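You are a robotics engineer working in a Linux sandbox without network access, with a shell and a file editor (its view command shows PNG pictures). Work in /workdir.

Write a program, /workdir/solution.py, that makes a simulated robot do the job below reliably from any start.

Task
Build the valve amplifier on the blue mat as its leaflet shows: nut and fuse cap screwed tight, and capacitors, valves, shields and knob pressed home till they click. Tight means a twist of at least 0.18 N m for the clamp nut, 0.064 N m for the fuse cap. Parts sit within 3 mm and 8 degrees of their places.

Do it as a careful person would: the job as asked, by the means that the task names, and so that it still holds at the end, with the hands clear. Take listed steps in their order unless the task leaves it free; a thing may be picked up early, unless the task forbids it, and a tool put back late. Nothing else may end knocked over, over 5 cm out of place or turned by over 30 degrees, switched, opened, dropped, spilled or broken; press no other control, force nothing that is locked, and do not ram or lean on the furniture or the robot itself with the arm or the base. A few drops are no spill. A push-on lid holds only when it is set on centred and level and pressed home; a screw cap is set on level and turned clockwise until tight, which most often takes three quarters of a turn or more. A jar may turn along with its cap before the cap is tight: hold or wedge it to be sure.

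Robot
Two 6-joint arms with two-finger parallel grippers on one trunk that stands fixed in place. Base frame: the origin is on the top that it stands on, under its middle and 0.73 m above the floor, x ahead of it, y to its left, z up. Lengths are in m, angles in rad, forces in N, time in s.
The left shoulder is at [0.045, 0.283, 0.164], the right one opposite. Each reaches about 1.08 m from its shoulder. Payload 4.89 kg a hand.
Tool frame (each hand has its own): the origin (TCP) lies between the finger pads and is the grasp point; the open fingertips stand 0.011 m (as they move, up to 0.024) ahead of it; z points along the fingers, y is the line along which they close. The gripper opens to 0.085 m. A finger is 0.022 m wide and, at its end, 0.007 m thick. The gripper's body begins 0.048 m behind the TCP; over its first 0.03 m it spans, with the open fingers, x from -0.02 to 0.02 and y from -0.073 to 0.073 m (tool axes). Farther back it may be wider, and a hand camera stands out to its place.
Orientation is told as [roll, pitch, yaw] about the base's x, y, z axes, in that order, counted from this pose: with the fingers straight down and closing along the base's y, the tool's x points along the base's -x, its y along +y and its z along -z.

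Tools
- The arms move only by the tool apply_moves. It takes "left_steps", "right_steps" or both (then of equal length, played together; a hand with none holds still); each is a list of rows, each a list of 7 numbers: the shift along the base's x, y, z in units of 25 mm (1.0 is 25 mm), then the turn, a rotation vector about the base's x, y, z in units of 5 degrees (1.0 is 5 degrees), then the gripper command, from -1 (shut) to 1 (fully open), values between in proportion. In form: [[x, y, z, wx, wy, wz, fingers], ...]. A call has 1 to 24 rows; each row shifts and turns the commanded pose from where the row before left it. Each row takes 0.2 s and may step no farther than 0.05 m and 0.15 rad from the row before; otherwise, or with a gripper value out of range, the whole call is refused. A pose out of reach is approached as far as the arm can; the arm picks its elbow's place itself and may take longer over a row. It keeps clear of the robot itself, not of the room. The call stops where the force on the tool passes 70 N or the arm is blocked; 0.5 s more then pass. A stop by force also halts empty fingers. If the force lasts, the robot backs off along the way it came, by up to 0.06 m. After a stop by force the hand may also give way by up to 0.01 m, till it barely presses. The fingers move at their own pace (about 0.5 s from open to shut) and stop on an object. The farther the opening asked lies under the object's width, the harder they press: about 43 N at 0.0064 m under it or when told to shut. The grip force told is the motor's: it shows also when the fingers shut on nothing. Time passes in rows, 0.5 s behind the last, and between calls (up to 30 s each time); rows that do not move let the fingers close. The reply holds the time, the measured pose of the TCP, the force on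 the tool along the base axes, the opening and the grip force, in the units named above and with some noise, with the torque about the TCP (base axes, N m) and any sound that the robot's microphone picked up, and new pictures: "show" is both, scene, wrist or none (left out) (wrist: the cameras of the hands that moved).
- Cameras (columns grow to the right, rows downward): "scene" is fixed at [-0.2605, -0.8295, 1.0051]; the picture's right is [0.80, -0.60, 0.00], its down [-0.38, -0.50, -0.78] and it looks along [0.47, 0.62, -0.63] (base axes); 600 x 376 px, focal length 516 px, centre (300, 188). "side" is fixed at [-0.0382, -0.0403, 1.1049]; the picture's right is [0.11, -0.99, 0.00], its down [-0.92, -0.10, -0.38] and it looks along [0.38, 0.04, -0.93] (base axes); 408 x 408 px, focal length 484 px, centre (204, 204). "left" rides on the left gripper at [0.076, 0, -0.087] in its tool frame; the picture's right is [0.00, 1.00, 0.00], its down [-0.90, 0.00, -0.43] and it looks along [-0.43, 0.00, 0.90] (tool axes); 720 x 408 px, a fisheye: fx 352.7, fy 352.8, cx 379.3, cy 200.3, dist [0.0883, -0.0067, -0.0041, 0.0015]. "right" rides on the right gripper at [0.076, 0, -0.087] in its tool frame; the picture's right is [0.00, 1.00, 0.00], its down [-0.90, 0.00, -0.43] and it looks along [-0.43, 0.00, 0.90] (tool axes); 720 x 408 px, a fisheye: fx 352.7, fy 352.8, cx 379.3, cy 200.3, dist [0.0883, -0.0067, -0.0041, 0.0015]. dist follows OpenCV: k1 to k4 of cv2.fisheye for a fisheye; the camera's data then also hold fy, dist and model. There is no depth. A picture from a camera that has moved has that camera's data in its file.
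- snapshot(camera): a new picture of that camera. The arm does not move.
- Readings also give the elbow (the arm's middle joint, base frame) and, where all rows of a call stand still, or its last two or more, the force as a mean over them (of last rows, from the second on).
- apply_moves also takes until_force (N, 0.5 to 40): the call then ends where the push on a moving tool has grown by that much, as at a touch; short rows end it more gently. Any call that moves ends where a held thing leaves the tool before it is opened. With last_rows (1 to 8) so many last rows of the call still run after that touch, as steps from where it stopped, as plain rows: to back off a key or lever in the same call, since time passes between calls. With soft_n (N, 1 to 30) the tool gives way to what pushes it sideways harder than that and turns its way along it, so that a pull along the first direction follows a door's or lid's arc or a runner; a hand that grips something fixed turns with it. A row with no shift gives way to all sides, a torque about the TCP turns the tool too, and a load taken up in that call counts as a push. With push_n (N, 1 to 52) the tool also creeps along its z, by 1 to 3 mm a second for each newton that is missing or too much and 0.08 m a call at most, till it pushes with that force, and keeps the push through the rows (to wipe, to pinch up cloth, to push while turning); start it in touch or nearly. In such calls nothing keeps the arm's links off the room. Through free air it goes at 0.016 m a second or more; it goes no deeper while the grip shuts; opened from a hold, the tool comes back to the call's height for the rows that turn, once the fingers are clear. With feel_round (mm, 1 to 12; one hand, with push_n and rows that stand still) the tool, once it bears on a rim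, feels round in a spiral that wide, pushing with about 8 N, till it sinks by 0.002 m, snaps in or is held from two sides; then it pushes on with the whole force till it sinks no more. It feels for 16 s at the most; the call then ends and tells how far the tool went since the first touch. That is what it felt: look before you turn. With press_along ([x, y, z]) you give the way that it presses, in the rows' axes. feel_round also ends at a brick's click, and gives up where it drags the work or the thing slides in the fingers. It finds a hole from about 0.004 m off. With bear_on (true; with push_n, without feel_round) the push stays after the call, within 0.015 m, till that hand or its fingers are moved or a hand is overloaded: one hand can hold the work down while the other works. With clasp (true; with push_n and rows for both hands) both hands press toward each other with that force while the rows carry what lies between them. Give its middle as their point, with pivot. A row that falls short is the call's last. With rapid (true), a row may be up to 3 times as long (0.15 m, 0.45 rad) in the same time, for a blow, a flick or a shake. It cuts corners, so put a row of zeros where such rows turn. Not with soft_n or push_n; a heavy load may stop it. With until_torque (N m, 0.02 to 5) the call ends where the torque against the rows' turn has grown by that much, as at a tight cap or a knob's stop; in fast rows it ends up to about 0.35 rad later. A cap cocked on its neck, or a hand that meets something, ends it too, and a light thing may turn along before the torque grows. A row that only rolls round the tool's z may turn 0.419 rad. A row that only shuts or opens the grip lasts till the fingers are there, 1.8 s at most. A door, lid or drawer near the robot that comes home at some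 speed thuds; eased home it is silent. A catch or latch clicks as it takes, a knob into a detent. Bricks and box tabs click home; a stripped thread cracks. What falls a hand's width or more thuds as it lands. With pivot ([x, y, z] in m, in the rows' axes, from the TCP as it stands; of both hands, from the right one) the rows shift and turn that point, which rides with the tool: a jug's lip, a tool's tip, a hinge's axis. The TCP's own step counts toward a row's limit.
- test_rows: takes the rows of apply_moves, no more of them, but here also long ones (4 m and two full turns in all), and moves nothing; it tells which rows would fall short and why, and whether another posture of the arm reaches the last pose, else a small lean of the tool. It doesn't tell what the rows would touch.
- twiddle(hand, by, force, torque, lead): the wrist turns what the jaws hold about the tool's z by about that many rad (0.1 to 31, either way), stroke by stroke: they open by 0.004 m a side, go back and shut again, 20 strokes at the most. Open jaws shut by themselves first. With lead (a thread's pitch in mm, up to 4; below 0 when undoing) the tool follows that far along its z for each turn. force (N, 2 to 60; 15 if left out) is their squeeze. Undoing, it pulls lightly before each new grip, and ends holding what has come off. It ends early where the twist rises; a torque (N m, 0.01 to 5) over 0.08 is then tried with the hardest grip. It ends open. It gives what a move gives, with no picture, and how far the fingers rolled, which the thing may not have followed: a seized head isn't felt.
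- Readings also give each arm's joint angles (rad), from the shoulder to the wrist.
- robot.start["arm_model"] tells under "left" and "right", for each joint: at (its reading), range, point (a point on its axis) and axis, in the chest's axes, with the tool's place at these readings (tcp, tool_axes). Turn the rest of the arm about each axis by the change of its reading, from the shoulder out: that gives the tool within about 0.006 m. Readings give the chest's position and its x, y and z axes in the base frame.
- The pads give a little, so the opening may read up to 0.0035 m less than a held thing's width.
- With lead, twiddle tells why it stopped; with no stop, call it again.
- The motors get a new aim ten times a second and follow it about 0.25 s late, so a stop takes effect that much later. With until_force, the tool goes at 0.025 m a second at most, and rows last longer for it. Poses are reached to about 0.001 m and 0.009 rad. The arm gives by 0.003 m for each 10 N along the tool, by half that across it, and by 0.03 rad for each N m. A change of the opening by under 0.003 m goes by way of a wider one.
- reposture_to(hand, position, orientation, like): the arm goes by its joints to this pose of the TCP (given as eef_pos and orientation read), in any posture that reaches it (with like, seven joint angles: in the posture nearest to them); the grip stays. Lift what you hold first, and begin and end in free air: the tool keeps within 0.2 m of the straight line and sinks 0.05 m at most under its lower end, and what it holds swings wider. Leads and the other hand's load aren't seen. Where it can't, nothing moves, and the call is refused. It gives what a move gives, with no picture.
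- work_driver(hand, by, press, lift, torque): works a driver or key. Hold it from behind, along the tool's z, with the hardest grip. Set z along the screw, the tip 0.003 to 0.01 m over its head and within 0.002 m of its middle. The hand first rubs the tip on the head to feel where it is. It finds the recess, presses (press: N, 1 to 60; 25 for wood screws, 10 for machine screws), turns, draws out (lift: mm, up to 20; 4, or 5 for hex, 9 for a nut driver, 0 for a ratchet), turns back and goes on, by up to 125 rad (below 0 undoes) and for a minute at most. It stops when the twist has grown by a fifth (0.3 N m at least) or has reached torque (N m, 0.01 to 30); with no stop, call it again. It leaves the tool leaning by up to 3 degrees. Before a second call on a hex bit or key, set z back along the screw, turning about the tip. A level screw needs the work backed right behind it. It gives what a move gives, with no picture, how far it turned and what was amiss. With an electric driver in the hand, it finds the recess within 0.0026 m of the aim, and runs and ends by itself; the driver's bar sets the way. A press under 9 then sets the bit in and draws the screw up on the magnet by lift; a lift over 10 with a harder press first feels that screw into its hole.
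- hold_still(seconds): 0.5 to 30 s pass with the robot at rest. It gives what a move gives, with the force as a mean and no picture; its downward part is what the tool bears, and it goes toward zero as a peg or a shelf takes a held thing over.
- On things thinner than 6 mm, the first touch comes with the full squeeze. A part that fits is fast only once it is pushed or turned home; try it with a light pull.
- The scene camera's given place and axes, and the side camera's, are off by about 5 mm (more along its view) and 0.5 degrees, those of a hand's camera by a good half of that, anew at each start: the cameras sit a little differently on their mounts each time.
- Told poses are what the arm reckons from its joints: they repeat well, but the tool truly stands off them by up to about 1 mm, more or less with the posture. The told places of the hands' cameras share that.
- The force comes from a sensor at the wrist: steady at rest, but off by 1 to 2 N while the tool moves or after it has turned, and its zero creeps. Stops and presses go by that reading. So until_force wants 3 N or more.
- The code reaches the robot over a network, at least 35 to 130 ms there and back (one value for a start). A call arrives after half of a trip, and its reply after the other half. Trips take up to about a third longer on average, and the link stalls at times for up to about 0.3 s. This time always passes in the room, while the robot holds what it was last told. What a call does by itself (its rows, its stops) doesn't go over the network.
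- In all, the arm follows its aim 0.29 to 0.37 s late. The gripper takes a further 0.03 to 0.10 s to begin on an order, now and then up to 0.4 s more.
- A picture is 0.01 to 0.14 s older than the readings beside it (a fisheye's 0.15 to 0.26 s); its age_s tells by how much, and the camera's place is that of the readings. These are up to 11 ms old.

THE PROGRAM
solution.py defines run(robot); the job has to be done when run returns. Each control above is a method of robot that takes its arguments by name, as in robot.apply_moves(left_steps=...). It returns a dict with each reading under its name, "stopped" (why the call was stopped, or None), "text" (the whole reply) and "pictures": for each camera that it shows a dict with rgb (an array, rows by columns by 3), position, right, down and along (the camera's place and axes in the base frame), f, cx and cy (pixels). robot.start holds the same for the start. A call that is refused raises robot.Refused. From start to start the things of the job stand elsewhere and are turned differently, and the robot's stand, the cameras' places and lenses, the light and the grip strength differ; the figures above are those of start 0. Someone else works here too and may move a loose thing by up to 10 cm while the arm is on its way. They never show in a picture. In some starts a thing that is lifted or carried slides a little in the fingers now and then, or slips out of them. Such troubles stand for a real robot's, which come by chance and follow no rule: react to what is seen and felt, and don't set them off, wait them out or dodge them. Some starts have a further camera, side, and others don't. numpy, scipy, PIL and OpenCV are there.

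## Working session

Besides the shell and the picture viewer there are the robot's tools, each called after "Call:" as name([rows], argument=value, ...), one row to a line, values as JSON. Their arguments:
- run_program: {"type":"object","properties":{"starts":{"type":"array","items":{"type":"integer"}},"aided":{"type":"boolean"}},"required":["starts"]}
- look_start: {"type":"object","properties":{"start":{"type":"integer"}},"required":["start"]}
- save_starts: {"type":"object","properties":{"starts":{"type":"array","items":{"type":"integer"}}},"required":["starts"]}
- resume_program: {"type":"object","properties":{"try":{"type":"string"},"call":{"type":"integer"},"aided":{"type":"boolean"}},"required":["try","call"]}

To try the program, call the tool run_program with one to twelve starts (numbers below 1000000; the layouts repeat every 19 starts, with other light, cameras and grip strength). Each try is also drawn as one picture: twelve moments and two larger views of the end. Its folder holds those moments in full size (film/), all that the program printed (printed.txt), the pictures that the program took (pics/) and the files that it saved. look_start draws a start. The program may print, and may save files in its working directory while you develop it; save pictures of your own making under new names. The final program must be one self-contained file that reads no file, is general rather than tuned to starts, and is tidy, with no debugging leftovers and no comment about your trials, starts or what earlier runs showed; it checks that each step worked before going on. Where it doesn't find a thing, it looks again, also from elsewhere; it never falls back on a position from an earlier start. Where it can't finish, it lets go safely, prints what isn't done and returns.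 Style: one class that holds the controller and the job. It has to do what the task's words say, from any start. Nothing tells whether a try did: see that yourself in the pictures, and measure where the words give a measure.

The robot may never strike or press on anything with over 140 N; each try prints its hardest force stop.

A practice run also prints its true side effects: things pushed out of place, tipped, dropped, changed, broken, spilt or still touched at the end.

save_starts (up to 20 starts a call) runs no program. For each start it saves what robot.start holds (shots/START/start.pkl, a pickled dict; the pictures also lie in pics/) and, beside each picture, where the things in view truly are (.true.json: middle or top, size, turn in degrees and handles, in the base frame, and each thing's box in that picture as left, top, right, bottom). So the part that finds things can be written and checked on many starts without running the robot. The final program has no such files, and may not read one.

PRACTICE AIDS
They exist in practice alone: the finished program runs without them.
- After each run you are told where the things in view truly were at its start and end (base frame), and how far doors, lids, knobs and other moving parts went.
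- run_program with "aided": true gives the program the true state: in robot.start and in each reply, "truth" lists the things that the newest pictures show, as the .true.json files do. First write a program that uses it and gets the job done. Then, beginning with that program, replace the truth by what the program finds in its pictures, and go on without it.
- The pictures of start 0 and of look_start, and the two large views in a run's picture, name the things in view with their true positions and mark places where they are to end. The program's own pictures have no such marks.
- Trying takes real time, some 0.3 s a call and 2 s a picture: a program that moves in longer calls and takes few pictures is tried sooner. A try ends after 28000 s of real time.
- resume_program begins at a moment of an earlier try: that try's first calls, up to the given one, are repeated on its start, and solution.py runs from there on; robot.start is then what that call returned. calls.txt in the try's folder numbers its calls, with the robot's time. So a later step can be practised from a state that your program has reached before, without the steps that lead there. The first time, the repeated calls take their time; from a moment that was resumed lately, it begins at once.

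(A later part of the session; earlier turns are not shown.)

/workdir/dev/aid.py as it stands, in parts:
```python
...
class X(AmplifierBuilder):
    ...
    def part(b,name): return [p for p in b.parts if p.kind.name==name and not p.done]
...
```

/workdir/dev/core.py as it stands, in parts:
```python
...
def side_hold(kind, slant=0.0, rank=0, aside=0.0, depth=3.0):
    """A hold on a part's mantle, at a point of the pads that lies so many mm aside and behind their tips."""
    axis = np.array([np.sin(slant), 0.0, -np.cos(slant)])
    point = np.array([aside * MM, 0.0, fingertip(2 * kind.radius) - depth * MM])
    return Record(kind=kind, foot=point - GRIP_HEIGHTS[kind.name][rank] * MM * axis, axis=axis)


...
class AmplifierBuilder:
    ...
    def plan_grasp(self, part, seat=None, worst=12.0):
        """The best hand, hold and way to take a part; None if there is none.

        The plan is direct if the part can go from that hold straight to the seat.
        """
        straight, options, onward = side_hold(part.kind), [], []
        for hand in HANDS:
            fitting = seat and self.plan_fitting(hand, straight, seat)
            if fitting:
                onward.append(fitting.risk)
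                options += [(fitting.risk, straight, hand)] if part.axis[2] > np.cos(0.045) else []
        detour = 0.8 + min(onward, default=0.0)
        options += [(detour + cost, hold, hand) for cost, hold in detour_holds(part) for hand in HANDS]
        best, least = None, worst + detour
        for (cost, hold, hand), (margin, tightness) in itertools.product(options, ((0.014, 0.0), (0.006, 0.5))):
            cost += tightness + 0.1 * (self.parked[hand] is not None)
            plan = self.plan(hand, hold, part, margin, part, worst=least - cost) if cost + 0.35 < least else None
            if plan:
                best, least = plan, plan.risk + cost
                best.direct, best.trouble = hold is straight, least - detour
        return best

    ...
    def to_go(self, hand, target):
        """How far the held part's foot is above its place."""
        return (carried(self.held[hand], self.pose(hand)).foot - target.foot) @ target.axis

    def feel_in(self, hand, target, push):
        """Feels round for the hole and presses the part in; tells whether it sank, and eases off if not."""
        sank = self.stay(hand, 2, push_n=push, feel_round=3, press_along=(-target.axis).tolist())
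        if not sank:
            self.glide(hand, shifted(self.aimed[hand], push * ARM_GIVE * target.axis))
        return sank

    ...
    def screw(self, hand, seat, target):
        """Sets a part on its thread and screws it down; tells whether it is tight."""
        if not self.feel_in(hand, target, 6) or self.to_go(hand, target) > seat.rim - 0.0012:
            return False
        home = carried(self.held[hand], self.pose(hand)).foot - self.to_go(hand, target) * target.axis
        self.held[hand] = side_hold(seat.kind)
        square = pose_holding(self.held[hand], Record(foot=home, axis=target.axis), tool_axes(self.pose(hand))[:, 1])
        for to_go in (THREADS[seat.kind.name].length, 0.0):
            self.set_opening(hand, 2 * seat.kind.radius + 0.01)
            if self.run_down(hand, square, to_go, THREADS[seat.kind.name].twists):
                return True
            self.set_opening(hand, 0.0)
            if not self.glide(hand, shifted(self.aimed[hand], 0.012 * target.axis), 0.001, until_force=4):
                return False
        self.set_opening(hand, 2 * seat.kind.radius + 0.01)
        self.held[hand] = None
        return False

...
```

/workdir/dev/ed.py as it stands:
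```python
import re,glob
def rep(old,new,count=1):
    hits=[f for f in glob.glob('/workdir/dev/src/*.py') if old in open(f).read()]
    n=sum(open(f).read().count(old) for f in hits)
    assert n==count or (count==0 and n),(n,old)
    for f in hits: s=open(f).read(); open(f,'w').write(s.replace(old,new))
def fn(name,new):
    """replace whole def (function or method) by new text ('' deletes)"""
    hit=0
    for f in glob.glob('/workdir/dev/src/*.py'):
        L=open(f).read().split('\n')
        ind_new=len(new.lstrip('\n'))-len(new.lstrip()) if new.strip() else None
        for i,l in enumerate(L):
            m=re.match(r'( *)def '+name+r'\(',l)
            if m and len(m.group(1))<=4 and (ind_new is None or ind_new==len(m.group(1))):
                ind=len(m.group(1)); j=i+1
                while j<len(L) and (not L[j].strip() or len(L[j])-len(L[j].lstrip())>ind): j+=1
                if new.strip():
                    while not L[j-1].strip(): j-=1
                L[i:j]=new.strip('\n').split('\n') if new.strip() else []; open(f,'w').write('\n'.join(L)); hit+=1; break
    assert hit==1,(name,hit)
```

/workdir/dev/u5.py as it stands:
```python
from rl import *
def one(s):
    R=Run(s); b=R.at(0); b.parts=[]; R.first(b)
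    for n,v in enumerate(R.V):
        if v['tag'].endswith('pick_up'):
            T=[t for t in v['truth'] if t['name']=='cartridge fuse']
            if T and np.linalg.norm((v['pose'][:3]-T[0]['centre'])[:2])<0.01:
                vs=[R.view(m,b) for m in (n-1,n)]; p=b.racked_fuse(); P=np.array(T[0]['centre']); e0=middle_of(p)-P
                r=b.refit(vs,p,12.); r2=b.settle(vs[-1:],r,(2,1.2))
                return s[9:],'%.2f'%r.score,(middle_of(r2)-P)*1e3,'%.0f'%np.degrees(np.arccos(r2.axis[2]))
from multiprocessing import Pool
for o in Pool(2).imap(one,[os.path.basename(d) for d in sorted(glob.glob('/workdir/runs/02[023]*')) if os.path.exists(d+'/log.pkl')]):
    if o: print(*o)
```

```bash
cd /workdir/dev; export OMP_NUM_THREADS=1; time python3 u5.py | awk '{printf "%s:%s ", $1,$2}'; echo; grep -n -B3 -A6 -E 'MISFIT|PICKFAIL' ../runs/033_start115/log.txt | cut -c1-190 | head -50; cat log.py | head -90
```

```text
57:0.35 58:0.37 59:0.45 60:0.24 63:0.38 68:0.42 75:0.39 61:0.41 62:0.34 64:0.33 66:0.30 67:0.49 70:0.39 74:0.41 76:0.24 77:0.44 78:0.44 80:0.31 82:0.41 84:0.38 87:0.39 91:0.33 
17-121 243   chassis v 27 True moved [0.3 0.1] s0.64 err [] hold notruth
18-124 265     push_n=6 feel_round=3 ->   togo 5.6 off [0.6 0. ] F [-1.5  4.8  8.5] w26.9 
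19-126 268     drift right [ 0.  -0.8 -2.4  0.   1.  -1. ]
20:126 268   MISFIT ('nut', 12, 30, 31)
21-130 271   chassis v 28 True moved [ 0.4 -1.9] s0.64 err [] hold notruth
22-133 281     push_n=6 feel_round=3 -> SANK  togo 5.6 off [ 0.7 -2.6] F [-0.2  0.3  0. ] w26.9 
23-136 294     by=3.1 torque=0.28 lead=1 ->   togo 5.7 off [ 0.2 -3.5] roll 1.50 rolled 3.107/2 T0.00 F [ 1.5 -0.9 -1.7] w40.3 
24-138 308     by=3.1 torque=0.28 lead=1 ->   togo 4.8 off [ 1.  -2.7] roll 1.50 rolled 3.107/2 T0.01 F [ 1.  -1.  -1.5] w40.3 
25-140 322     by=3.1 torque=0.28 lead=1 ->   togo 4.7 off [ 0.4 -2.3] roll 1.50 rolled 3.107/2 T0.04 F [ 1.2 -0.9 -1.1] w40.8 
26-142 337     by=3.1 torque=0.28 lead=1 ->   togo 4.1 off [ 1.2 -3. ] roll 1.50 rolled 3.107/2 T0.03 F [ 1.4 -1.3 -1.4] w40.8 
--
37-164 490   INSTALLED ('nut', 12, 30, 31)
38-164 490 PICK fuse [431.  -15.1   6. ] right direct (x0.0 z46.3 a0.0) risk 0.8
39-171 501   locate v [29, 30] moved [-1.2 -1.  -0.3] 3deg s0.35 notruth 
40:172 503   PICKFAIL w20.8 g0
41-172 503 PICK fuse [429.8 -16.1   5.7] right DETOUR (x0.0 z46.3 a0.0) risk 0.9
42-179 519   locate v [31, 32] moved [0.2 0.3 0.1] 0deg s0.29 notruth 
43-184 528   picked w6.1 g40
44-188 538     until_force=3 -> FORCE  at [ 430.5 -129.5   48.6] F [-0.1 -0.1  0.5] w6.1 
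45-191 542   setdown [ 430. -130.    2.] [0. 0. 1.]
46-191 542 PICK fuse [ 430. -130.    2.] right direct (x0.0 z46.3 a0.0) risk 0.4


import pickle, time, traceback
np.set_printoptions(precision=1, suppress=True, linewidth=200)
TRUE={'ring transformer':'transformer','clamp dish':'dish','clamp nut':'nut','cartridge fuse':'fuse','fuse cap':'fuse cap','can capacitor':'capacitor','small valve':'small valve','valve shield':'shield','large valve':'large valve','volume knob':'knob'}
LOG=open('log.txt','w'); VIEWS=[]; STATES={}; TRACE=[]
def lean_of(a): return np.degrees(np.arccos(np.clip(a[2],-1,1)))
def hs(h): return '(x%.1f z%.1f a%.1f)'%(1e3*h.foot[0],1e3*h.foot[2],np.degrees(np.arctan2(h.axis[0],-h.axis[2]))) if h else 'None'
class Spy:
    def __init__(s,r): s.r=r; s.start=r.start; s.Refused=r.Refused; s.n=0; s.truth=[]
    def __getattr__(s,name):
        def f(**k):
            r=getattr(s.r,name)(**k); s.n+=1; s.last=(name,{a:b for a,b in k.items() if 'steps' not in a and a not in('press_along','hand')}); s.hand=k.get('hand') or ('left' if 'left_steps' in k else 'right')
            s.truth=r.get('truth') or s.truth
            TRACE.append(dict(n=s.n,name=name,args=s.last[1],hand=s.hand,r={a:b for a,b in r.items() if a not in('pictures','text')}))
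            return r
        return f
class L0(AmplifierBuilder):
    def p(b,*a): print('%d %.0f'%(b.robot.n,b.reading['clock']),*a,file=LOG,flush=True)
    def true(b,part):
        T=[t for t in b.robot.truth if TRUE.get(t['name'])==part.kind.name]
        if not T: return 'notruth'
        t=min(T,key=lambda t:np.linalg.norm(middle_of(part)-t['centre'])); return 'err %s tilt %.0f/%s'%((middle_of(part)-t['centre'])*1e3,lean_of(part.axis),t['tilt'])
    def note(b,r):
        st=super(L0,b).note(r); h=b.robot.hand; name,k=b.robot.last
        if st or r.get('heard') or 'push_n' in k or name=='twiddle':
            s=(st or '').replace('the force on the tool changed by as much as was asked','FORCE').replace('it sank and bears again, or is held from two sides','SANK').replace('the twist at the wrist rose to the torque asked for','TORQUE').split('; the commanded')[0].split('hand): ')[-1]
            ex=' togo %.1f off %s'%(1e3*b.to_go(h,b.tg),1e3*(carried(b.held[h],b.pose(h)).foot-b.tg.foot)[:2]) if b.held[h] and getattr(b,'tg',None) else ' at %s'%(1e3*b.pose(h)[:3])
            if name=='twiddle': ex+=' roll %.2f rolled %s/%s T%.2f'%(r[h+'_joint angles'][6],r.get('fingers rolled'),r.get('strokes'),r[h+'_wrist_torque'][2])
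            b.p('   ',' '.join('%s=%.3g'%i for i in k.items()),'->',s,ex,'F',np.array(r[h+'_wrist_force']),'w%.1f'%(1e3*b.opening(h)),('HEARD %s'%r['heard']) if r.get('heard') else '')
        return st
    def state(b): return pickle.dumps({k:v for k,v in vars(b).items() if k not in('robot','reading','clutter','first_views')})
    def snap(b,h):
        v=super(L0,b).snap(h); v.n=len(VIEWS)
        VIEWS.append(dict({k:x for k,x in vars(v).items() if k.startswith('told') or k in('hand','pose','opening','idle_pose')},truth=b.robot.truth,call=b.robot.n,
            tag='/'.join(f.name for f in traceback.extract_stack() if f.name in('survey','pick_up','install','set_down','verify','find_bench','look_at','examine')),held=b.held[h] and (b.held[h].kind.name,b.held[h].foot,b.held[h].axis),
            mount=b.mount[h].copy(),white=b.white[h].copy(),parts=[(p.kind.name,p.foot,p.axis) for p in b.parts],chassis=b.chassis and (b.chassis.foot,b.chassis.axes,b.chassis.fixtures)))
        return v
    def travel(b,h,g):
        r=super(L0,b).travel(h,g)
        if not r: b.p('NOTRAVEL',h,np.round(b.aimed[h],2).tolist(),np.round(g,2).tolist())
        return r
    def survey(b,*a,**k):
        t=time.process_time(); r=super(L0,b).survey(*a,**k); b.p('SURVEY',r,'cpu %.0f'%(time.process_time()-t),'; '.join('%s %s %.0f s%.2f'%(p.kind.name,np.rint(p.foot[:2]*1e3).astype(int),lean_of(p.axis),getattr(p,'score',0)) for p in b.parts)); return r
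    def locate(b,views,part):
        t=time.process_time(); n=len(b.parts); f,a=part.foot,part.axis; r=super(L0,b).locate(views,part)
        b.p('  locate v',[v.n for v in views],'GONE' if not r else 'moved %s %.0fdeg s%.2f %s'%((part.foot-f)*1e3,np.degrees(np.arccos(min(part.axis@a,1))),part.score,b.true(part)),'NEW %s'%[(p.kind.name,p.foot*1e3) for p in b.parts[n:]] if len(b.parts)>n else ''); return r
    def check_chassis(b,v):
        o=b.chassis; r=super(L0,b).check_chassis(v); T=[t for t in b.robot.truth if 'chassis' in t['name']]
        b.p('  chassis v',v.n,r,'moved',(b.chassis.foot-o.foot)[:2]*1e3,'s%.2f'%outline_score([v],b.chassis),'err',T and (b.chassis.foot-T[0]['centre'])[:2]*1e3,'hold',v.load and b.true(v.load[0])); return r
    def examine(b,g):
        n=len(VIEWS); r=super(L0,b).examine(g); b.p('  examine v',n,len(VIEWS)-n,g.kind.name,g.foot*1e3,'%.0f s%.2f ->'%(lean_of(g.axis),g.score),r.foot*1e3,'s%.2f'%r.score,b.true(r)); return r
    def press_on(b,seat):
        b.tg=None; super(L0,b).press_on(seat); b.p('  PRESSED',seat.fixture,b.heard,seat.done)
    def follow(b,h,poses,**k):
        r=super(L0,b).follow(h,poses,**k); e=wrap(b.aimed[h]-poses[-1])*1e3
        if not r and 'push_n' not in k and (np.abs(e[:3]).max()>2.2 or np.abs(e[3:]).max()>15): b.p('    drift',h,e)
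        return r
    def pick_up(b,part,plan):
        b.tg=None; b.p('PICK',part.kind.name,part.foot*1e3,plan.hand,'direct' if plan.direct else 'DETOUR',hs(plan.hold),'risk %.1f'%plan.risk)
        r=super(L0,b).pick_up(part,plan); b.p('  picked' if r else '  PICKFAIL','w%.1f g%.0f'%(1e3*b.opening(plan.hand),b.reading[plan.hand+'_grip_force'])); return r
    def set_down(b,h):
        b.tg=None; had=b.held[h]; r=super(L0,b).set_down(h); had and b.p('  setdown',r.foot*1e3 if r else 'FAIL',r and r.axis); return r
    def install(b,h,seat):
        b.tg=mounted(b.chassis,seat.fixture); r=super(L0,b).install(h,seat); b.tg=None; b.p('  INSTALLED' if seat.done else '  MISFIT',seat.fixture); return r
    def work_on(b,*a):
        STATES[b.robot.n]=(b.state(),b.clutter); return super(L0,b).work_on(*a)
    def clear_chassis(b):
        STATES[b.robot.n]=(b.state(),b.clutter); return super(L0,b).clear_chassis()
L=L0
def run(robot):
    b=L(Spy(robot))
    try: b.run()
    except Exception: b.p('CRASH',traceback.format_exc()); print(traceback.format_exc()[-600:])
    pickle.dump(dict(trace=TRACE,views=VIEWS,states=STATES,end=(b.state(),b.clutter),start={k:v for k,v in robot.start.items() if k!='pictures'}),open('log.pkl','wb'))
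    print('cpu %.0f'%time.process_time())
real	0m43.155s
user	1m18.356s
sys	0m1.815s
```

```bash
cd /workdir/dev; export OMP_NUM_THREADS=1; cat > p.py <<'EOF'
from ed import *
rep('''        if not self.feel_in(hand, target, 6) or self.to_go(hand, target) > seat.rim - 0.0012:
''','''        sank = self.feel_in(hand, target, 6)
        if self.to_go(hand, target) > seat.rim - (0.0012 if sank else 0.0025):
''')
rep('''        straight, options, onward = side_hold(part.kind), [], []
''','''        straight, options, onward = side_hold(part.kind), [], []
        upright = part.axis[2] > np.cos(0.15 if part.kind.name == "fuse" else 0.045)
''')
rep('if part.axis[2] > np.cos(0.045) else []','if upright else []')
EOF
python3 p.py; cd ..; dev/build.sh dev/log.py; cat dev/src/30_class.py; cat dev/ls.sh
```

```text
class AmplifierBuilder:
    """The controller of both arms, and the job."""

    def __init__(self, robot):
        self.robot = robot
        self.reading = dict(robot.start)
        self.asked = {hand: FULL_OPENING for hand in HANDS}
        self.aimed = {hand: self.pose(hand) for hand in HANDS}
        self.parked = {hand: None for hand in HANDS}
        self.mount = {hand: np.zeros(len(CAMERA_LEEWAY)) for hand in HANDS}
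        self.white = {hand: np.zeros(3) for hand in HANDS}
        self.held = {hand: None for hand in HANDS}
        self.heard = ""
        self.pops, self.failures, self.parts, self.examined = [], [], [], []
        self.last_seen, self.silent_seats = {}, set()
        self.first_views, self.first_parts = [], []
        self.fuse_in_rack = True
        self.mat = self.chassis = self.rack = self.clutter = None
        self.seats = [Record(kind=KINDS[name], fixture=(name, x, y, home), fastening=fastening,
                             rim=(rim - home) * MM, done=False, misfits=0)
                      for name, fixture, fastening, rim, home in STEPS
                      for at, x, y, _ in FIXTURES if at == fixture]

    # ------------------------------------------------------------------ the arms and the room

    def pose(self, hand):
        return np.array([*self.reading[hand + "_eef_pos"], *self.reading[hand + "_orientation"]])

    def opening(self, hand):
        return self.reading[hand + "_gripper_width"]

    def grips(self, hand):
        """Whether the part that a hand took still keeps its fingers apart."""
        return self.held[hand] is not None and self.opening(hand) > min(self.held[hand].kind.radius, 0.005)

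    def arm_base(self, hand):
        return np.add(self.robot.start["arm_model"][hand]["point"][0], self.robot.start["chest position"])

    def posture(self, hand, poses):
        """The arm's links as capsules, its wrist's roll, and whether its joints allow each pose."""
        model = self.robot.start["arm_model"][hand]
        upper, fore, shoulder_out, wrist_out, wrist_link, tool_length = 0.425, 0.392, 0.138, 0.127, 0.1, 0.242
        base, axes = self.arm_base(hand), tool_axes(poses)
        along = axes[:, :, 2]
        wrist = poses[:, :3] - tool_length * along
        d = wrist - base
        distance = np.maximum(np.hypot(d[:, 0], d[:, 1]), wrist_out)
        azimuth = np.arctan2(d[:, 1], d[:, 0]) - INWARD[hand] * np.arcsin(wrist_out / distance)
        out, across = heading(azimuth), heading(azimuth + np.pi / 2)
        inward = INWARD[hand] * across
        link = unit(np.cross(along, across))
        end = wrist - wrist_link * link - wrist_out * inward
        reach, rise = ((end - base) * out).sum(1), end[:, 2] - base[2]
        bend = np.arccos(np.clip((reach ** 2 + rise ** 2 - upper ** 2 - fore ** 2) / (2 * upper * fore), -1, 1))
        lean = np.arctan2(reach, rise) - np.arctan2(fore * np.sin(bend), upper + fore * np.cos(bend))
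        roll = np.arctan2(-(axes[:, :, 1] * link).sum(1), -(axes[:, :, 0] * link).sum(1))
        allowed = (distance > wrist_out + 0.04) & (bend > 0.4) & (np.abs((along * across).sum(1)) < 0.93)
        for angle, joint in ((lean, 1), (bend, 3), (roll, 6)):
            allowed &= (angle > model["range"][joint][0] + 0.08) & (angle < model["range"][joint][1] - 0.08)
        elbow = base + upper * (np.sin(lean)[:, None] * out + np.cos(lean)[:, None] * UP)
        hub = np.broadcast_to(base, elbow.shape)
        links = [(hub - 0.16 * UP, hub + 0.02 * UP, 0.07),
                 (hub, hub + 0.158 * inward, 0.063),
                 (hub + shoulder_out * inward, elbow + shoulder_out * inward, 0.053),
                 (elbow + 0.02 * inward, elbow + 0.15 * inward, 0.062),
                 (elbow, end, 0.045),
                 (end - 0.015 * inward, end + wrist_out * inward, 0.043),
                 (wrist - 0.12 * link, wrist, 0.043),
                 (wrist - 0.02 * along, wrist + 0.06 * along, 0.043)]
        return Record(links=links, azimuth=azimuth, bend=bend, roll=roll, allowed=allowed)

    def room_gap(self, points):
        """Distance from the walls and from the leaflets that lean behind the mats."""
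        if self.mat is None:
            return np.ones(points.shape[:-1])
        x, y, z = np.moveaxis((points - self.mat.foot) @ self.mat.axes, -1, 0)
        leaflet = np.maximum((LEAFLET_FOOT + LEAFLET_SLOPE * z - x) / np.hypot(1, LEAFLET_SLOPE), z - LEAFLET_TOP)
        return np.minimum.reduce([LEFT_WALL - y, FAR_WALL - x, leaflet])

    def body_clearance(self, hand, poses, spheres, idle_pose=None):
        """For each pose, the least gap of arm and hand from the room and from the robot itself."""
        poses = np.atleast_2d(poses)
        posture = self.posture(hand, poses)
        points = [placed(poses, spheres)]
        radii = [spheres[:, 3]]
        for a, b, radius in posture.links[:1:-1]:
            count = int(np.linalg.norm(b[0] - a[0]) / 0.05) + 2
            points.append(np.linspace(a, b, count, axis=1))
            radii.append(np.full(count, radius))
        near_hand, near_wrist = (sum(len(r) for r in radii[:count]) for count in (3, 4))
        points, radii = np.concatenate(points, 1), np.concatenate(radii)
        idle_pose = self.pose(OTHER[hand]) if idle_pose is None else idle_pose
        gaps = [self.room_gap(points), mast_gap(points)]
        gaps += [capsule_gap(points, *link) - SELF_MARGIN for link in self.posture(OTHER[hand], idle_pose[None]).links]
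        gaps.append(capsule_gap(points, idle_pose[:3] - 0.04 * tool_axes(idle_pose)[:, 2],
                                idle_pose[:3] - 0.11 * tool_axes(idle_pose)[:, 2], 0.1))
        gap = np.minimum.reduce(gaps)
        for (a, b, radius), count in zip(posture.links, [near_wrist] * 3 + [near_hand] * 2):
            own = capsule_gap(points[:, :count], a[:, None], b[:, None], radius + SELF_MARGIN)
            gap[:, :count] = np.minimum(gap[:, :count], own)
        gap[:, len(spheres):] = np.minimum(gap[:, len(spheres):], points[:, len(spheres):, 2] - LOOSE_TOP)
        return np.where(posture.allowed, (gap - radii).min(1), -1.0)

    def known(self):
        """The loose parts, and all that is on the chassis."""
        return self.parts + [mounted(self.chassis, fixture) for fixture in self.chassis.fixtures]

    def things_gap(self, points, but=None):
        """Distance from the mast, the rack, the chassis with all that is on it, and every loose part but one."""
        gap = np.minimum(mast_gap(points), 0.1)
        if self.chassis is None:
            return gap
        for box in (slab(self.rack, RACK_HALF, RACK_TOP), slab(self.chassis, CHASSIS_HALF, PLATE_TOP)):
            gap = np.minimum(gap, box_gap(points, *box))
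        low, high = points.reshape(-1, 3).min(0, initial=9) - 0.1, points.reshape(-1, 3).max(0, initial=-9) + 0.1
        for part in self.known():
            if part is not but and (low < middle_of(part)).all() and (middle_of(part) < high).all():
                gap = np.minimum(gap, part_gap(points, part))
        return gap

    def hand_clearance(self, poses, spheres, but=None, floor=-1.0):
        """For each pose, the least gap of the hand from the things on the bench and from a floor."""
        poses = np.atleast_2d(poses)
        points = placed(poses, spheres)
        return (np.minimum(self.things_gap(points, but), points[..., 2] - floor) - spheres[:, 3]).min(1)

    def loaded_spheres(self, hand):
        """The hand as it is now, with what it holds."""
        spheres = hand_spheres(self.opening(hand))
        more = part_spheres(self.held[hand]) if self.held[hand] else hand_spheres(self.asked[hand])
        return np.concatenate([spheres, more])

    # ------------------------------------------------------------------ moving

    def note(self, reply):
        """Keeps a reply's readings and sounds; tells why the call stopped or fell short, if it did."""
        carriers = list(filter(self.grips, HANDS))
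        self.reading.update(reply)
        self.last_seen.update({self.held[hand].kind.name: self.pose(hand)[:3] for hand in carriers})
        sounds = str(reply.get("heard") or "")
        self.heard += sounds
        if "pop" in sounds:
            self.pops.append(min((self.pose(hand)[:3] for hand in HANDS), key=lambda place: place[2]))
        return reply["stopped"] or next((reply[key] for key in reply if "out of reach" in key), None)

    def rows(self, hand, poses):
        """The rows that lead through these poses, the first of which is where the hand stands."""
        turns = Rotation.from_euler("xyz", poses[:, 3:])
        grip = np.full(len(poses) - 1, np.clip(2 * self.asked[hand] / FULL_OPENING - 1, -1, 1))
        return np.column_stack([np.diff(poses[:, :3], axis=0) / 0.025,
                                (turns[1:] * turns[:-1].inv()).as_rotvec(degrees=True) / 5, grip]).tolist()

    def follow(self, hand, poses, **options):
        """Moves through these poses, and keeps track of the pose that the arm aims at."""
        rows = self.rows(hand, poses)
        self.parked[hand] = None
        for first in range(0, len(rows), 24):
            stopped = self.note(self.robot.apply_moves(**{hand + "_steps": rows[first:first + 24]}, **options))
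            if stopped or "push_n" in options:
                self.aimed[hand] = self.pose(hand)
                return stopped
        self.aimed[hand] = self.pose(hand) + np.clip(wrap(poses[-1] - self.pose(hand)), -LANDING_ERROR, LANDING_ERROR)
        return None

    def glide(self, hand, goal, step=0.03, **options):
        """Moves in a straight line; tells why it was stopped, if it was."""
        start = self.aimed[hand]
        goal = np.append(goal[:5], start[5] + wrap(goal[5] - start[5]))
        return None if np.abs(goal - start).max() < 1e-5 else self.follow(hand, between(start, goal, step), **options)

    def stay(self, hand, rows=1, **options):
        return self.follow(hand, np.tile(self.aimed[hand], (rows + 1, 1)), **options)

    def set_opening(self, hand, opening):
        self.asked[hand] = opening
        self.stay(hand)

    def route(self, hand, goal):
        """A clear way to a pose, above all loose things; None if there is none."""
        start, spheres = self.aimed[hand], self.loaded_spheres(hand)
        ends = self.posture(hand, np.array([start, goal]))
        turn = np.diff(ends.azimuth + ends.roll)[0]
        end = np.append(goal[:5], start[5] + turn + wrap(goal[5] - start[5] - turn))
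        hubs = [None, (start[:2] + end[:2]) / 2]
        hubs += [(x, -INWARD[hand] * y) for x, y in ((0.33, 0.1), (0.3, -0.05), (0.42, 0.27), (0.4, -0.2))]
        for hub, height in itertools.product(hubs, (None, 0.0, 0.16, 0.22, 0.3, 0.4, max(start[2], end[2]))):
            stops = [start, end]
            if height is not None:
                level = max(height, min(start[2], end[2]))
                stops[1:1] = [shifted(pose, (level - pose[2]) * UP) for pose in stops]
            if hub is not None:
                half = len(stops) // 2
                via = shifted(np.append(hub, (stops[half - 1][2:] + stops[half][2:]) / 2), 0.05 * UP)
                stops.insert(half, turned(via, self.posture(hand, via[None]).azimuth[0] - ends.azimuth.mean()))
            legs = [between(a, b)[1:] for a, b in zip(stops, stops[1:]) if np.abs(b - a).max() > 1e-6]
            poses = np.concatenate([[start]] + (legs or [[end]]))
            posture = self.posture(hand, poses)
            if not posture.allowed[1:].all() or np.abs(np.diff(posture.roll)).max() > 1:
                continue
            fine = np.concatenate([poses[:1], (poses[1:] + poses[:-1]) / 2, poses[1:]])
            gaps = (self.body_clearance(hand, fine, spheres), self.hand_clearance(fine, spheres, floor=LOOSE_TOP))
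            if all(gap.min() > min(0.02, gap[0] - 0.002, max(gap[-1] - 0.002, 0.003)) for gap in gaps):
                return poses
        return None

    def travel(self, hand, goal):
        """Goes to a pose by a clear way; tells whether it got there."""
        poses = self.route(hand, goal)
        if poses is None or self.follow(hand, poses):
            return False
        return np.linalg.norm(self.pose(hand)[:3] - goal[:3]) < 0.01

    def park_pose(self, hand, swing):
        """High over the bench, the upper arm upright and swung inward by this angle."""
        azimuth = INWARD[hand] * swing
        across = azimuth + INWARD[hand] * np.pi / 2
        place = self.arm_base(hand) + 0.38 * heading(azimuth) + 0.127 * heading(across) + 0.48 * UP
        return np.array([*place, 0.0, 0.0, across])

    def park(self, hand, swing=0.0):
        if self.parked[hand] != swing and self.travel(hand, self.park_pose(hand, swing)):
            self.parked[hand] = swing
        return self.parked[hand] == swing

    def make_room(self, hand, swing=0.0):
        """Parks the other arm, so that this one can work; draws this one back first if it is in the way."""
        if self.park(OTHER[hand], swing):
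            return True
        drawn_back = shifted(np.array([0.3, -INWARD[hand] * 0.15, *self.aimed[hand][2:5], 0.0]), 0.02 * UP)
        return self.travel(hand, drawn_back) and self.park(OTHER[hand], swing)

    # ------------------------------------------------------------------ looking

    def snap(self, hand):
        """A new picture of a hand's camera, once the arm is at rest."""
        self.note(self.robot.hold_still(seconds=0.7))
        picture = self.robot.snapshot(camera=hand)["pictures"][hand]
        view = Record(hand=hand, pose=self.pose(hand), opening=self.opening(hand), rgb=picture["rgb"],
                      idle_pose=self.pose(OTHER[hand]),
                      load=[carried(hold, self.pose(holder)) for holder, hold in self.held.items() if hold],
                      told_place=np.array(picture["position"]),
                      told_axes=np.column_stack([picture["right"], picture["down"], picture["along"]]),
                      told_focal=np.array([picture["f"], picture["fy"]]), told_dist=np.array(picture["dist"]),
                      told_centre=np.array([picture["cx"], picture["cy"]]))
        self.prepare(view)
        return view

    def prepare(self, view):
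        view.sway, view.white = np.zeros(6), self.white[view.hand]
        self.aim(view)
        develop(view)
        self.shade([view])

    def aim(self, view):
        """Corrects a view's camera by what is known of how it sits on its mount."""
        mount = self.mount[view.hand]
        view.place = view.told_place + view.told_axes @ (mount[:3] + view.sway[:3])
        view.axes = view.told_axes @ Rotation.from_rotvec(mount[3:6] + view.sway[3:]).as_matrix()
        view.centre = view.told_centre + mount[6:8]
        view.focal = view.told_focal * (1 + mount[8])
        view.dist = view.told_dist + [mount[9], 0, 0, 0]

    def shade(self, views, parts=()):
        """Works out how far each view's camera sees before the robot, the chassis or one of these parts is in the way."""
        for view in views:
            rows, columns = view.rgb.shape[:2]
            ways = rays(view, np.stack(np.meshgrid(np.arange(0, columns + 1, 4), np.arange(0, rows + 1, 4)), -1))
            place, axes, half, tip = view.pose[:3], tool_axes(view.pose), view.opening / 2, fingertip(view.opening)
            boxes = [MAST_PLATE]
            for side in (-1, 1):
                boxes += [(place + axes @ [0, side * (half + 0.006), tip - 0.02], axes, [0.011, 0.006, 0.02]),
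                          (place + axes @ [0, side * (half + 0.018), tip - 0.07], axes, [0.02, 0.02, 0.035])]
            if self.chassis is not None:
                boxes += [slab(self.chassis, CHASSIS_HALF - 0.002, PLATE_TOP - 0.002),
                          slab(self.rack, RACK_HALF - 0.002, RACK_TOP - 0.002)]
            capsules = [MAST_POLE]
            for hand, pose in ((view.hand, view.pose), (OTHER[view.hand], view.idle_pose)):
                capsules += [(a[0], b[0], radius) for a, b, radius in self.posture(hand, pose[None]).links[:3]]
            cylinders = [(a - radius * unit(b - a), unit(b - a), radius, np.linalg.norm(b - a) + 1.7 * radius)
                         for a, b, radius in capsules]
            cylinders += [MAST_FOOT] + [cylinder_of(part) for part in [*parts, *view.load]]
            ranges = [box_range(view.place, ways, *box) for box in boxes]
            ranges += [cylinder_range(view.place, ways, *cylinder) for cylinder in cylinders]
            view.depth = cv2.erode(np.minimum.reduce(ranges).astype(np.float32), np.ones((2, 2)))

    def look_at(self, hand, target, yaw, distance, leeway=0.8):
        """A list with one picture of a place from about this direction; empty if the hand cannot get there."""
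        options = itertools.product(np.linspace(-leeway, leeway, 9), (0.0, -0.25, -0.5, 0.2), (1.0, 1.2, 1.45))
        options = sorted(options, key=lambda o: abs(o[0]) + 1.5 * abs(o[1]) + 3 * o[2])
        poses = np.array([pose_with(CAMERA_PLACE + distance * farther * CAMERA_ALONG, target, yaw + turn, pitch)
                          for turn, pitch, farther in options])
        if not self.held[hand]:
            self.asked[hand] = FULL_OPENING
        spheres = self.loaded_spheres(hand)
        clear = self.body_clearance(hand, poses, spheres) > 0.02
        clear &= self.hand_clearance(poses, spheres, floor=LOOSE_TOP - 0.008) > 0.012
        for pose in poses[clear][:28:4]:
            if self.travel(hand, pose):
                return [self.snap(hand)]
        return []


for d in /workdir/runs/$1*; do echo "== ${d##*/} snaps $(grep -c "HEARD.*snap" $d/log.txt) examines $(grep -c examine $d/log.txt)"; grep -E "FAIL|GONE|pop|thud|CRASH|PRESSED|left the|drift|crack|MISFIT" $d/log.txt | grep -v "MISFIT ('shield', -50" | cut -c1-170 | head -${2:-12}; done
```

Call:
run_program(starts=[137,140,142,143,146,148,150,165])

```text
start 137: the program ran to its end; ended at 1337 s after 515 calls; force stops 0; side effects: none; picture: runs/034_start137/film.png
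truly, at the start (base frame, m): amplifier chassis middle [0.241, -0.005, 0.046], turned -90.0 degrees; ring transformer middle [0.392, 0.337, 0.014], turned 125.0 degrees; clamp dish middle [0.22, 0.325, 0.005], turned -138.0 degrees; cartridge fuse middle [0.381, -0.115, 0.022], turned -90.0 degrees; clamp nut middle [0.163, 0.175, 0.012], turned 3.0 degrees; fuse cap middle [0.328, -0.092, 0.013], turned -161.0 degrees; can capacitor middle [0.141, -0.214, 0.022], turned -163.0 degrees; can capacitor middle [0.114, -0.035, 0.021], turned -119.0 degrees; small valve middle [0.09, 0.074, 0.026], turned 158.0 degrees; small valve middle [0.429, -0.162, 0.028], turned -95.0 degrees; valve shield middle [0.319, -0.183, 0.024], turned -42.0 degrees; valve shield middle [0.221, -0.231, 0.024], turned -16.0 degrees; large valve middle [0.331, -0.041, 0.016], turned -24.0 degrees; large valve middle [0.102, -0.116, 0.037], turned -30.0 degrees; volume knob middle [0.359, 0.193, 0.011], turned 17.0 degrees; amplifier leaflet middle [0.578, 0.018, 0.133], turned -90.0 degrees
truly, at the end (base frame, m): amplifier chassis middle [0.24, -0.005, 0.046], turned -90.0 degrees; ring transformer middle [0.27, -0.017, 0.061], turned 111.0 degrees; clamp dish middle [0.271, -0.018, 0.079], turned -161.0 degrees; clamp nut middle [0.27, -0.018, 0.088], turned -128.0 degrees; fuse cap middle [0.275, -0.106, 0.07], turned 131.0 degrees; can capacitor middle [0.278, 0.056, 0.068], turned 165.0 degrees; can capacitor middle [0.279, 0.104, 0.068], turned -22.0 degrees; small valve middle [0.207, 0.045, 0.073], turned 128.0 degrees; small valve middle [0.207, -0.055, 0.073], turned -46.0 degrees; valve shield middle [0.207, 0.045, 0.069], turned -60.0 degrees; valve shield middle [0.207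, -0.055, 0.069], turned 10.0 degrees; large valve middle [0.207, -0.111, 0.084], turned -46.0 degrees; large valve middle [0.208, 0.101, 0.084], turned -34.0 degrees; volume knob middle [0.2, -0.005, 0.059], turned 68.0 degrees
The amplifier is built.
cpu 210

start 140: the program ran to its end; ended at 1246 s after 509 calls; force stops 0; side effects: none; picture: runs/034_start140/film.png
truly, at the start (base frame, m): amplifier chassis middle [0.241, -0.005, 0.046], turned -90.0 degrees; ring transformer middle [0.154, 0.329, 0.014], turned 20.0 degrees; clamp dish middle [0.291, 0.187, 0.007], turned -21.0 degrees; cartridge fuse middle [0.381, -0.115, 0.022], turned -90.0 degrees; clamp nut middle [0.386, 0.182, 0.012], turned 12.0 degrees; fuse cap middle [0.041, -0.066, 0.013], turned 155.0 degrees; can capacitor middle [0.302, -0.242, 0.023], turned 77.0 degrees; can capacitor middle [0.231, -0.203, 0.023], turned 147.0 degrees; small valve middle [0.334, -0.276, 0.012], turned -18.0 degrees; small valve middle [0.408, -0.219, 0.028], turned 105.0 degrees; valve shield middle [-0.014, -0.108, 0.022], turned 130.0 degrees; valve shield middle [0.292, -0.183, 0.024], turned 113.0 degrees; large valve middle [0.191, 0.226, 0.039], turned 169.0 degrees; large valve middle [0.099, 0.028, 0.037], turned 89.0 degrees; volume knob middle [0.341, -0.031, 0.011], turned -2.0 degrees; amplifier leaflet middle [0.578, 0.016, 0.133], turned -90.0 degrees
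truly, at the end (base frame, m): amplifier chassis middle [0.241, -0.005, 0.046], turned -90.0 degrees; ring transformer middle [0.271, -0.018, 0.061], turned -81.0 degrees; clamp dish middle [0.271, -0.018, 0.079], turned -56.0 degrees; cartridge fuse middle [0.276, -0.105, 0.063], turned -104.0 degrees; clamp nut middle [0.271, -0.017, 0.088], turned -46.0 degrees; fuse cap middle [0.276, -0.105, 0.07], turned -50.0 degrees; can capacitor middle [0.279, 0.057, 0.068], turned 169.0 degrees; can capacitor middle [0.278, 0.105, 0.068], turned -178.0 degrees; small valve middle [0.208, -0.055, 0.073], turned 131.0 degrees; small valve middle [0.208, 0.045, 0.073], turned 156.0 degrees; valve shield middle [0.208, 0.045, 0.069], turned 111.0 degrees; valve shield middle [0.208, -0.055, 0.069], turned 85.0 degrees; large valve middle [0.208, -0.111, 0.084], turned 149.0 degrees; large valve middle [0.207, 0.101, 0.084], turned 112.0 degrees; volume knob middle [0.201, -0.005, 0.059], turned 113.0 degrees
The amplifier is built.
cpu 131

start 142: the program ran to its end; ended at 1426 s after 575 calls; force stops 0; side effects: none; picture: runs/034_start142/film.png
truly, at the start (base frame, m): amplifier chassis middle [0.241, -0.005, 0.046], turned -90.0 degrees; ring transformer middle [0.094, 0.258, 0.014], turned 137.0 degrees; clamp dish middle [0.283, 0.21, 0.007], turned -54.0 degrees; cartridge fuse middle [0.381, -0.115, 0.022], turned -90.0 degrees; clamp nut middle [0.337, 0.111, 0.012], turned 107.0 degrees; fuse cap middle [0.469, -0.303, 0.015], turned 132.0 degrees; can capacitor middle [0.274, -0.193, 0.023], turned -40.0 degrees; can capacitor middle [0.086, -0.007, 0.021], turned -18.0 degrees; small valve middle [0.163, -0.207, 0.028],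 turned -112.0 degrees; small valve middle [0.212, -0.318, 0.012], turned 178.0 degrees; valve shield middle [0.16, -0.292, 0.023], turned 159.0 degrees; valve shield middle [0.139, -0.019, 0.023], turned 88.0 degrees; large valve middle [0.374, -0.172, 0.039], turned 178.0 degrees; large valve middle [0.363, 0.308, 0.037], turned -43.0 degrees; volume knob middle [0.429, -0.23, 0.011], turned 74.0 degrees; amplifier leaflet middle [0.584, 0.023, 0.133], turned -88.0 degrees
truly, at the end (base frame, m): amplifier chassis middle [0.241, -0.005, 0.046], turned -90.0 degrees; ring transformer middle [0.271, -0.017, 0.061], turned 99.0 degrees; clamp dish middle [0.271, -0.017, 0.079], turned -70.0 degrees; clamp nut middle [0.271, -0.017, 0.088], turned 114.0 degrees; fuse cap middle [0.276, -0.105, 0.07], turned -173.0 degrees; can capacitor middle [0.278, 0.105, 0.068], turned -40.0 degrees; can capacitor middle [0.279, 0.057, 0.068], turned 32.0 degrees; small valve middle [0.208, 0.045, 0.073], turned -129.0 degrees; small valve middle [0.208, -0.055, 0.073], turned -159.0 degrees; valve shield middle [0.208, 0.045, 0.069], turned -141.0 degrees; valve shield middle [0.208, -0.055, 0.069], turned 27.0 degrees; large valve middle [0.207, 0.101, 0.084], turned -139.0 degrees; large valve middle [0.208, -0.111, 0.084], turned -30.0 degrees; volume knob middle [0.201, -0.005, 0.059], turned 179.0 degrees
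The amplifier is built.
cpu 148

start 143: the program ran to its end; ended at 1165 s after 483 calls; force stops 0; side effects: none; picture: runs/034_start143/film.png
truly, at the start (base frame, m): amplifier chassis middle [0.3, -0.079, 0.046], turned -88.0 degrees; ring transformer middle [0.106, -0.039, 0.014], turned -144.0 degrees; clamp dish middle [0.477, 0.262, 0.005], turned -176.0 degrees; cartridge fuse middle [0.431, -0.165, 0.022], turned -90.0 degrees; clamp nut middle [0.383, 0.12, 0.012], turned 141.0 degrees; fuse cap middle [0.427, -0.346, 0.015], turned -41.0 degrees; can capacitor middle [0.468, -0.203, 0.023], turned 15.0 degrees; can capacitor middle [0.354, -0.278, 0.023], turned 96.0 degrees; small valve middle [0.442, 0.189, 0.028], turned -165.0 degrees; small valve middle [0.386, -0.103, 0.026], turned 52.0 degrees; valve shield middle [0.411, -0.226, 0.024], turned 4.0 degrees; valve shield middle [0.19, -0.141, 0.023], turned -75.0 degrees; large valve middle [0.248, 0.157, 0.039], turned 101.0 degrees; large valve middle [0.448, -0.288, 0.039], turned -86.0 degrees; volume knob middle [0.481, -0.021, 0.011], turned -86.0 degrees; amplifier leaflet middle [0.627, -0.134, 0.133], turned -88.0 degrees
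truly, at the end (base frame, m): amplifier chassis middle [0.299, -0.08, 0.046], turned -89.0 degrees; ring transformer middle [0.329, -0.091, 0.061], turned -88.0 degrees; clamp dish middle [0.33, -0.092, 0.079], turned -167.0 degrees; clamp nut middle [0.33, -0.091, 0.088], turned 37.0 degrees; fuse cap middle [0.337, -0.179, 0.07], turned -71.0 degrees; can capacitor middle [0.335, 0.031, 0.068], turned 84.0 degrees; can capacitor middle [0.336, -0.017, 0.068], turned -154.0 degrees; small valve middle [0.265, -0.031, 0.073], turned -175.0 degrees; small valve middle [0.268, -0.131, 0.073], turned 124.0 degrees; valve shield middle [0.265, -0.031, 0.069], turned 59.0 degrees; valve shield middle [0.268, -0.131, 0.069], turned -101.0 degrees; large valve middle [0.264, 0.025, 0.084], turned 93.0 degrees; large valve middle [0.269, -0.187, 0.084], turned -40.0 degrees; volume knob middle [0.259, -0.081, 0.059], turned 20.0 degrees
The amplifier is built.
cpu 137

start 146: the program ran to its end; ended at 1148 s after 461 calls; force stops 0; side effects: none; picture: runs/034_start146/film.png
truly, at the start (base frame, m): amplifier chassis middle [0.295, 0.019, 0.046], turned -88.0 degrees; ring transformer middle [0.118, 0.114, 0.014], turned 170.0 degrees; clamp dish middle [0.277, 0.384, 0.005], turned -118.0 degrees; cartridge fuse middle [0.431, -0.065, 0.022], turned -90.0 degrees; clamp nut middle [0.04, 0.178, 0.01], turned -13.0 degrees; fuse cap middle [0.15, -0.012, 0.013], turned -134.0 degrees; can capacitor middle [0.185, 0.044, 0.021], turned 175.0 degrees; can capacitor middle [0.489, -0.112, 0.023], turned -21.0 degrees; small valve middle [0.385, 0.095, 0.012], turned -96.0 degrees; small valve middle [0.235, -0.175, 0.028], turned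 -63.0 degrees; valve shield middle [0.414, -0.158, 0.024], turned 0.0 degrees; valve shield middle [0.353, -0.248, 0.024], turned 127.0 degrees; large valve middle [0.431, 0.243, 0.039], turned -12.0 degrees; large valve middle [0.361, 0.371, 0.037], turned 25.0 degrees; volume knob middle [0.481, -0.187, 0.011], turned -98.0 degrees; amplifier leaflet middle [0.639, 0.069, 0.133], turned -90.0 degrees
truly, at the end (base frame, m): amplifier chassis middle [0.295, 0.018, 0.046], turned -88.0 degrees; ring transformer middle [0.325, 0.008, 0.061], turned -174.0 degrees; clamp dish middle [0.326, 0.008, 0.079], turned -121.0 degrees; cartridge fuse middle [0.334, -0.08, 0.063], turned -90.0 degrees; clamp nut middle [0.325, 0.007, 0.088], turned -95.0 degrees; fuse cap middle [0.333, -0.08, 0.07], turned 108.0 degrees; can capacitor middle [0.328, 0.13, 0.068], turned -173.0 degrees; can capacitor middle [0.33, 0.082, 0.068], turned 15.0 degrees; small valve middle [0.264, -0.033, 0.073], turned -92.0 degrees; small valve middle [0.26, 0.067, 0.073], turned -75.0 degrees; valve shield middle [0.26, 0.067, 0.069], turned 34.0 degrees; valve shield middle [0.264, -0.033, 0.069], turned -179.0 degrees; large valve middle [0.258, 0.123, 0.084], turned -6.0 degrees; large valve middle [0.266, -0.089, 0.084], turned -46.0 degrees; volume knob middle [0.255, 0.017, 0.059], turned -119.0 degrees
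The amplifier is built.
cpu 131

start 148: the program ran to its end; ended at 1265 s after 516 calls; force stops 0; side effects: none; picture: runs/034_start148/film.png
truly, at the start (base frame, m): amplifier chassis middle [0.204, -0.062, 0.045], turned 87.0 degrees; ring transformer middle [0.348, 0.222, 0.016], turned 166.0 degrees; clamp dish middle [0.114, 0.207, 0.005], turned 102.0 degrees; cartridge fuse middle [0.431, -0.165, 0.022], turned -90.0 degrees; clamp nut middle [0.259, 0.138, 0.012], turned -52.0 degrees; fuse cap middle [0.149, -0.287, 0.013], turned -159.0 degrees; can capacitor middle [0.361, 0.027, 0.023], turned 74.0 degrees; can capacitor middle [0.334, -0.121, 0.023], turned -58.0 degrees; small valve middle [0.453, -0.269, 0.028], turned -122.0 degrees; small valve middle [0.47, 0.175, 0.028], turned 77.0 degrees; valve shield middle [0.402, -0.222, 0.024], turned -177.0 degrees; valve shield middle [0.348, -0.183, 0.024], turned -103.0 degrees; large valve middle [0.41, 0.264, 0.014], turned -171.0 degrees; large valve middle [0.225, 0.196, 0.039], turned 166.0 degrees; volume knob middle [0.343, -0.298, 0.011], turned 56.0 degrees; amplifier leaflet middle [0.618, -0.041, 0.133], turned -90.0 degrees
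truly, at the end (base frame, m): amplifier chassis middle [0.202, -0.063, 0.045], turned 88.0 degrees; ring transformer middle [0.173, -0.05, 0.06], turned 89.0 degrees; clamp dish middle [0.172, -0.05, 0.078], turned 13.0 degrees; clamp nut middle [0.172, -0.05, 0.086], turned -154.0 degrees; fuse cap middle [0.17, 0.038, 0.068], turned 137.0 degrees; can capacitor middle [0.161, -0.123, 0.066], turned 59.0 degrees; can capacitor middle [0.16, -0.171, 0.066], turned -96.0 degrees; small valve middle [0.236, -0.014, 0.072], turned -109.0 degrees; small valve middle [0.233, -0.114, 0.072], turned 31.0 degrees; valve shield middle [0.233, -0.114, 0.069], turned 158.0 degrees; valve shield middle [0.236, -0.014, 0.069], turned -111.0 degrees; large valve middle [0.238, 0.042, 0.084], turned 102.0 degrees; large valve middle [0.23, -0.17, 0.084], turned 152.0 degrees; volume knob middle [0.242, -0.064, 0.059], turned 164.0 degrees
The amplifier is built.
cpu 135

start 150: the program ran to its end; ended at 1137 s after 447 calls; force stops 0; side effects: none; picture: runs/034_start150/film.png
truly, at the start (base frame, m): amplifier chassis middle [0.287, 0.126, 0.046], turned -89.0 degrees; ring transformer middle [0.297, 0.495, 0.014], turned -76.0 degrees; clamp dish middle [0.141, 0.276, 0.005], turned -62.0 degrees; cartridge fuse middle [0.431, 0.035, 0.022], turned -90.0 degrees; clamp nut middle [0.374, 0.326, 0.012], turned -169.0 degrees; fuse cap middle [0.474, -0.024, 0.015], turned -101.0 degrees; can capacitor middle [0.226, -0.145, 0.023], turned 36.0 degrees; can capacitor middle [0.357, -0.149, 0.023], turned 130.0 degrees; small valve middle [0.385, 0.451, 0.01], turned 174.0 degrees; small valve middle [0.493, 0.236, 0.028], turned 143.0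 degrees; valve shield middle [0.168, -0.064, 0.022], turned 53.0 degrees; valve shield middle [0.139, 0.089, 0.022], turned -64.0 degrees; large valve middle [0.468, 0.027, 0.039], turned 28.0 degrees; large valve middle [0.396, 0.211, 0.039], turned 149.0 degrees; volume knob middle [0.289, -0.082, 0.011], turned -173.0 degrees; amplifier leaflet middle [0.636, 0.247, 0.133], turned -89.0 degrees
truly, at the end (base frame, m): amplifier chassis middle [0.287, 0.126, 0.046], turned -89.0 degrees; ring transformer middle [0.317, 0.115, 0.061], turned -161.0 degrees; clamp dish middle [0.318, 0.114, 0.079], turned -89.0 degrees; clamp nut middle [0.317, 0.114, 0.088], turned 150.0 degrees; fuse cap middle [0.323, 0.027, 0.07], turned 163.0 degrees; can capacitor middle [0.322, 0.237, 0.068], turned 61.0 degrees; can capacitor middle [0.323, 0.189, 0.068], turned 156.0 degrees; small valve middle [0.254, 0.075, 0.073], turned -111.0 degrees; small valve middle [0.253, 0.175, 0.073], turned -178.0 degrees; valve shield middle [0.253, 0.175, 0.069], turned 94.0 degrees; valve shield middle [0.254, 0.075, 0.069], turned -40.0 degrees; large valve middle [0.256, 0.019, 0.084], turned 6.0 degrees; large valve middle [0.251, 0.231, 0.084], turned 108.0 degrees; volume knob middle [0.247, 0.125, 0.059], turned 168.0 degrees
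The amplifier is built.
cpu 114

start 165: the program ran to its end; ended at 1080 s after 453 calls; force stops 0; side effects: none; picture: runs/034_start165/film.png
truly, at the start (base frame, m): amplifier chassis middle [0.295, 0.019, 0.046], turned -88.0 degrees; ring transformer middle [0.118, 0.114, 0.014], turned 170.0 degrees; clamp dish middle [0.277, 0.384, 0.005], turned -118.0 degrees; cartridge fuse middle [0.431, -0.065, 0.022], turned -90.0 degrees; clamp nut middle [0.04, 0.178, 0.01], turned -13.0 degrees; fuse cap middle [0.15, -0.012, 0.013], turned -134.0 degrees; can capacitor middle [0.185, 0.044, 0.021], turned 175.0 degrees; can capacitor middle [0.489, -0.112, 0.023], turned -21.0 degrees; small valve middle [0.385, 0.095, 0.012], turned -96.0 degrees; small valve middle [0.235, -0.175, 0.028], turned -63.0 degrees; valve shield middle [0.414, -0.158, 0.024], turned 0.0 degrees; valve shield middle [0.353, -0.248, 0.024], turned 127.0 degrees; large valve middle [0.431, 0.243, 0.039], turned -12.0 degrees; large valve middle [0.361, 0.371, 0.037], turned 25.0 degrees; volume knob middle [0.481, -0.187, 0.011], turned -98.0 degrees; amplifier leaflet middle [0.639, 0.069, 0.133], turned -90.0 degrees
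truly, at the end (base frame, m): amplifier chassis middle [0.294, 0.018, 0.046], turned -88.0 degrees; ring transformer middle [0.325, 0.007, 0.061], turned -169.0 degrees; clamp dish middle [0.325, 0.008, 0.079], turned -122.0 degrees; cartridge fuse middle [0.333, -0.08, 0.063], turned -122.0 degrees; clamp nut middle [0.325, 0.007, 0.088], turned -81.0 degrees; fuse cap middle [0.333, -0.08, 0.07], turned -158.0 degrees; can capacitor middle [0.328, 0.13, 0.068], turned -168.0 degrees; can capacitor middle [0.33, 0.082, 0.068], turned 17.0 degrees; small valve middle [0.263, -0.033, 0.073], turned -91.0 degrees; small valve middle [0.259, 0.067, 0.073], turned -95.0 degrees; valve shield middle [0.259, 0.067, 0.069], turned 32.0 degrees; valve shield middle [0.263, -0.033, 0.069], turned 156.0 degrees; large valve middle [0.257, 0.123, 0.084], turned -11.0 degrees; large valve middle [0.265, -0.089, 0.084], turned -42.0 degrees; volume knob middle [0.254, 0.017, 0.059], turned -122.0 degrees
The amplifier is built.
cpu 132
```

```bash
cd /workdir; sh dev/ls.sh 034; ls start0/pics runs/034_start148/film | head -30
```

```text
== 034_start137 snaps 9 examines 2
228 674   PICKFAIL w38.8 g0
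== 034_start140 snaps 9 examines 1
== 034_start142 snaps 9 examines 1
341 930   PICKFAIL w34.8 g0
353 960   PICKFAIL w34.8 g0
== 034_start143 snaps 9 examines 1
== 034_start146 snaps 9 examines 1
== 034_start148 snaps 9 examines 1
81 170   PICKFAIL w70.4 g0
== 034_start150 snaps 9 examines 1
== 034_start165 snaps 9 examines 1
runs/034_start148/film:
00_0s.png
01_38s.png
02_82s.png
03_137s.png
04_198s.png
05_278s.png
06_393s.png
07_570s.png
08_804s.png
09_943s.png
10_1104s.png
11_1265s.png

start0/pics:
000_left.json
000_left.png
000_right.json
000_right.png
000_scene.json
000_scene.png
000_side.json
000_side.png
```

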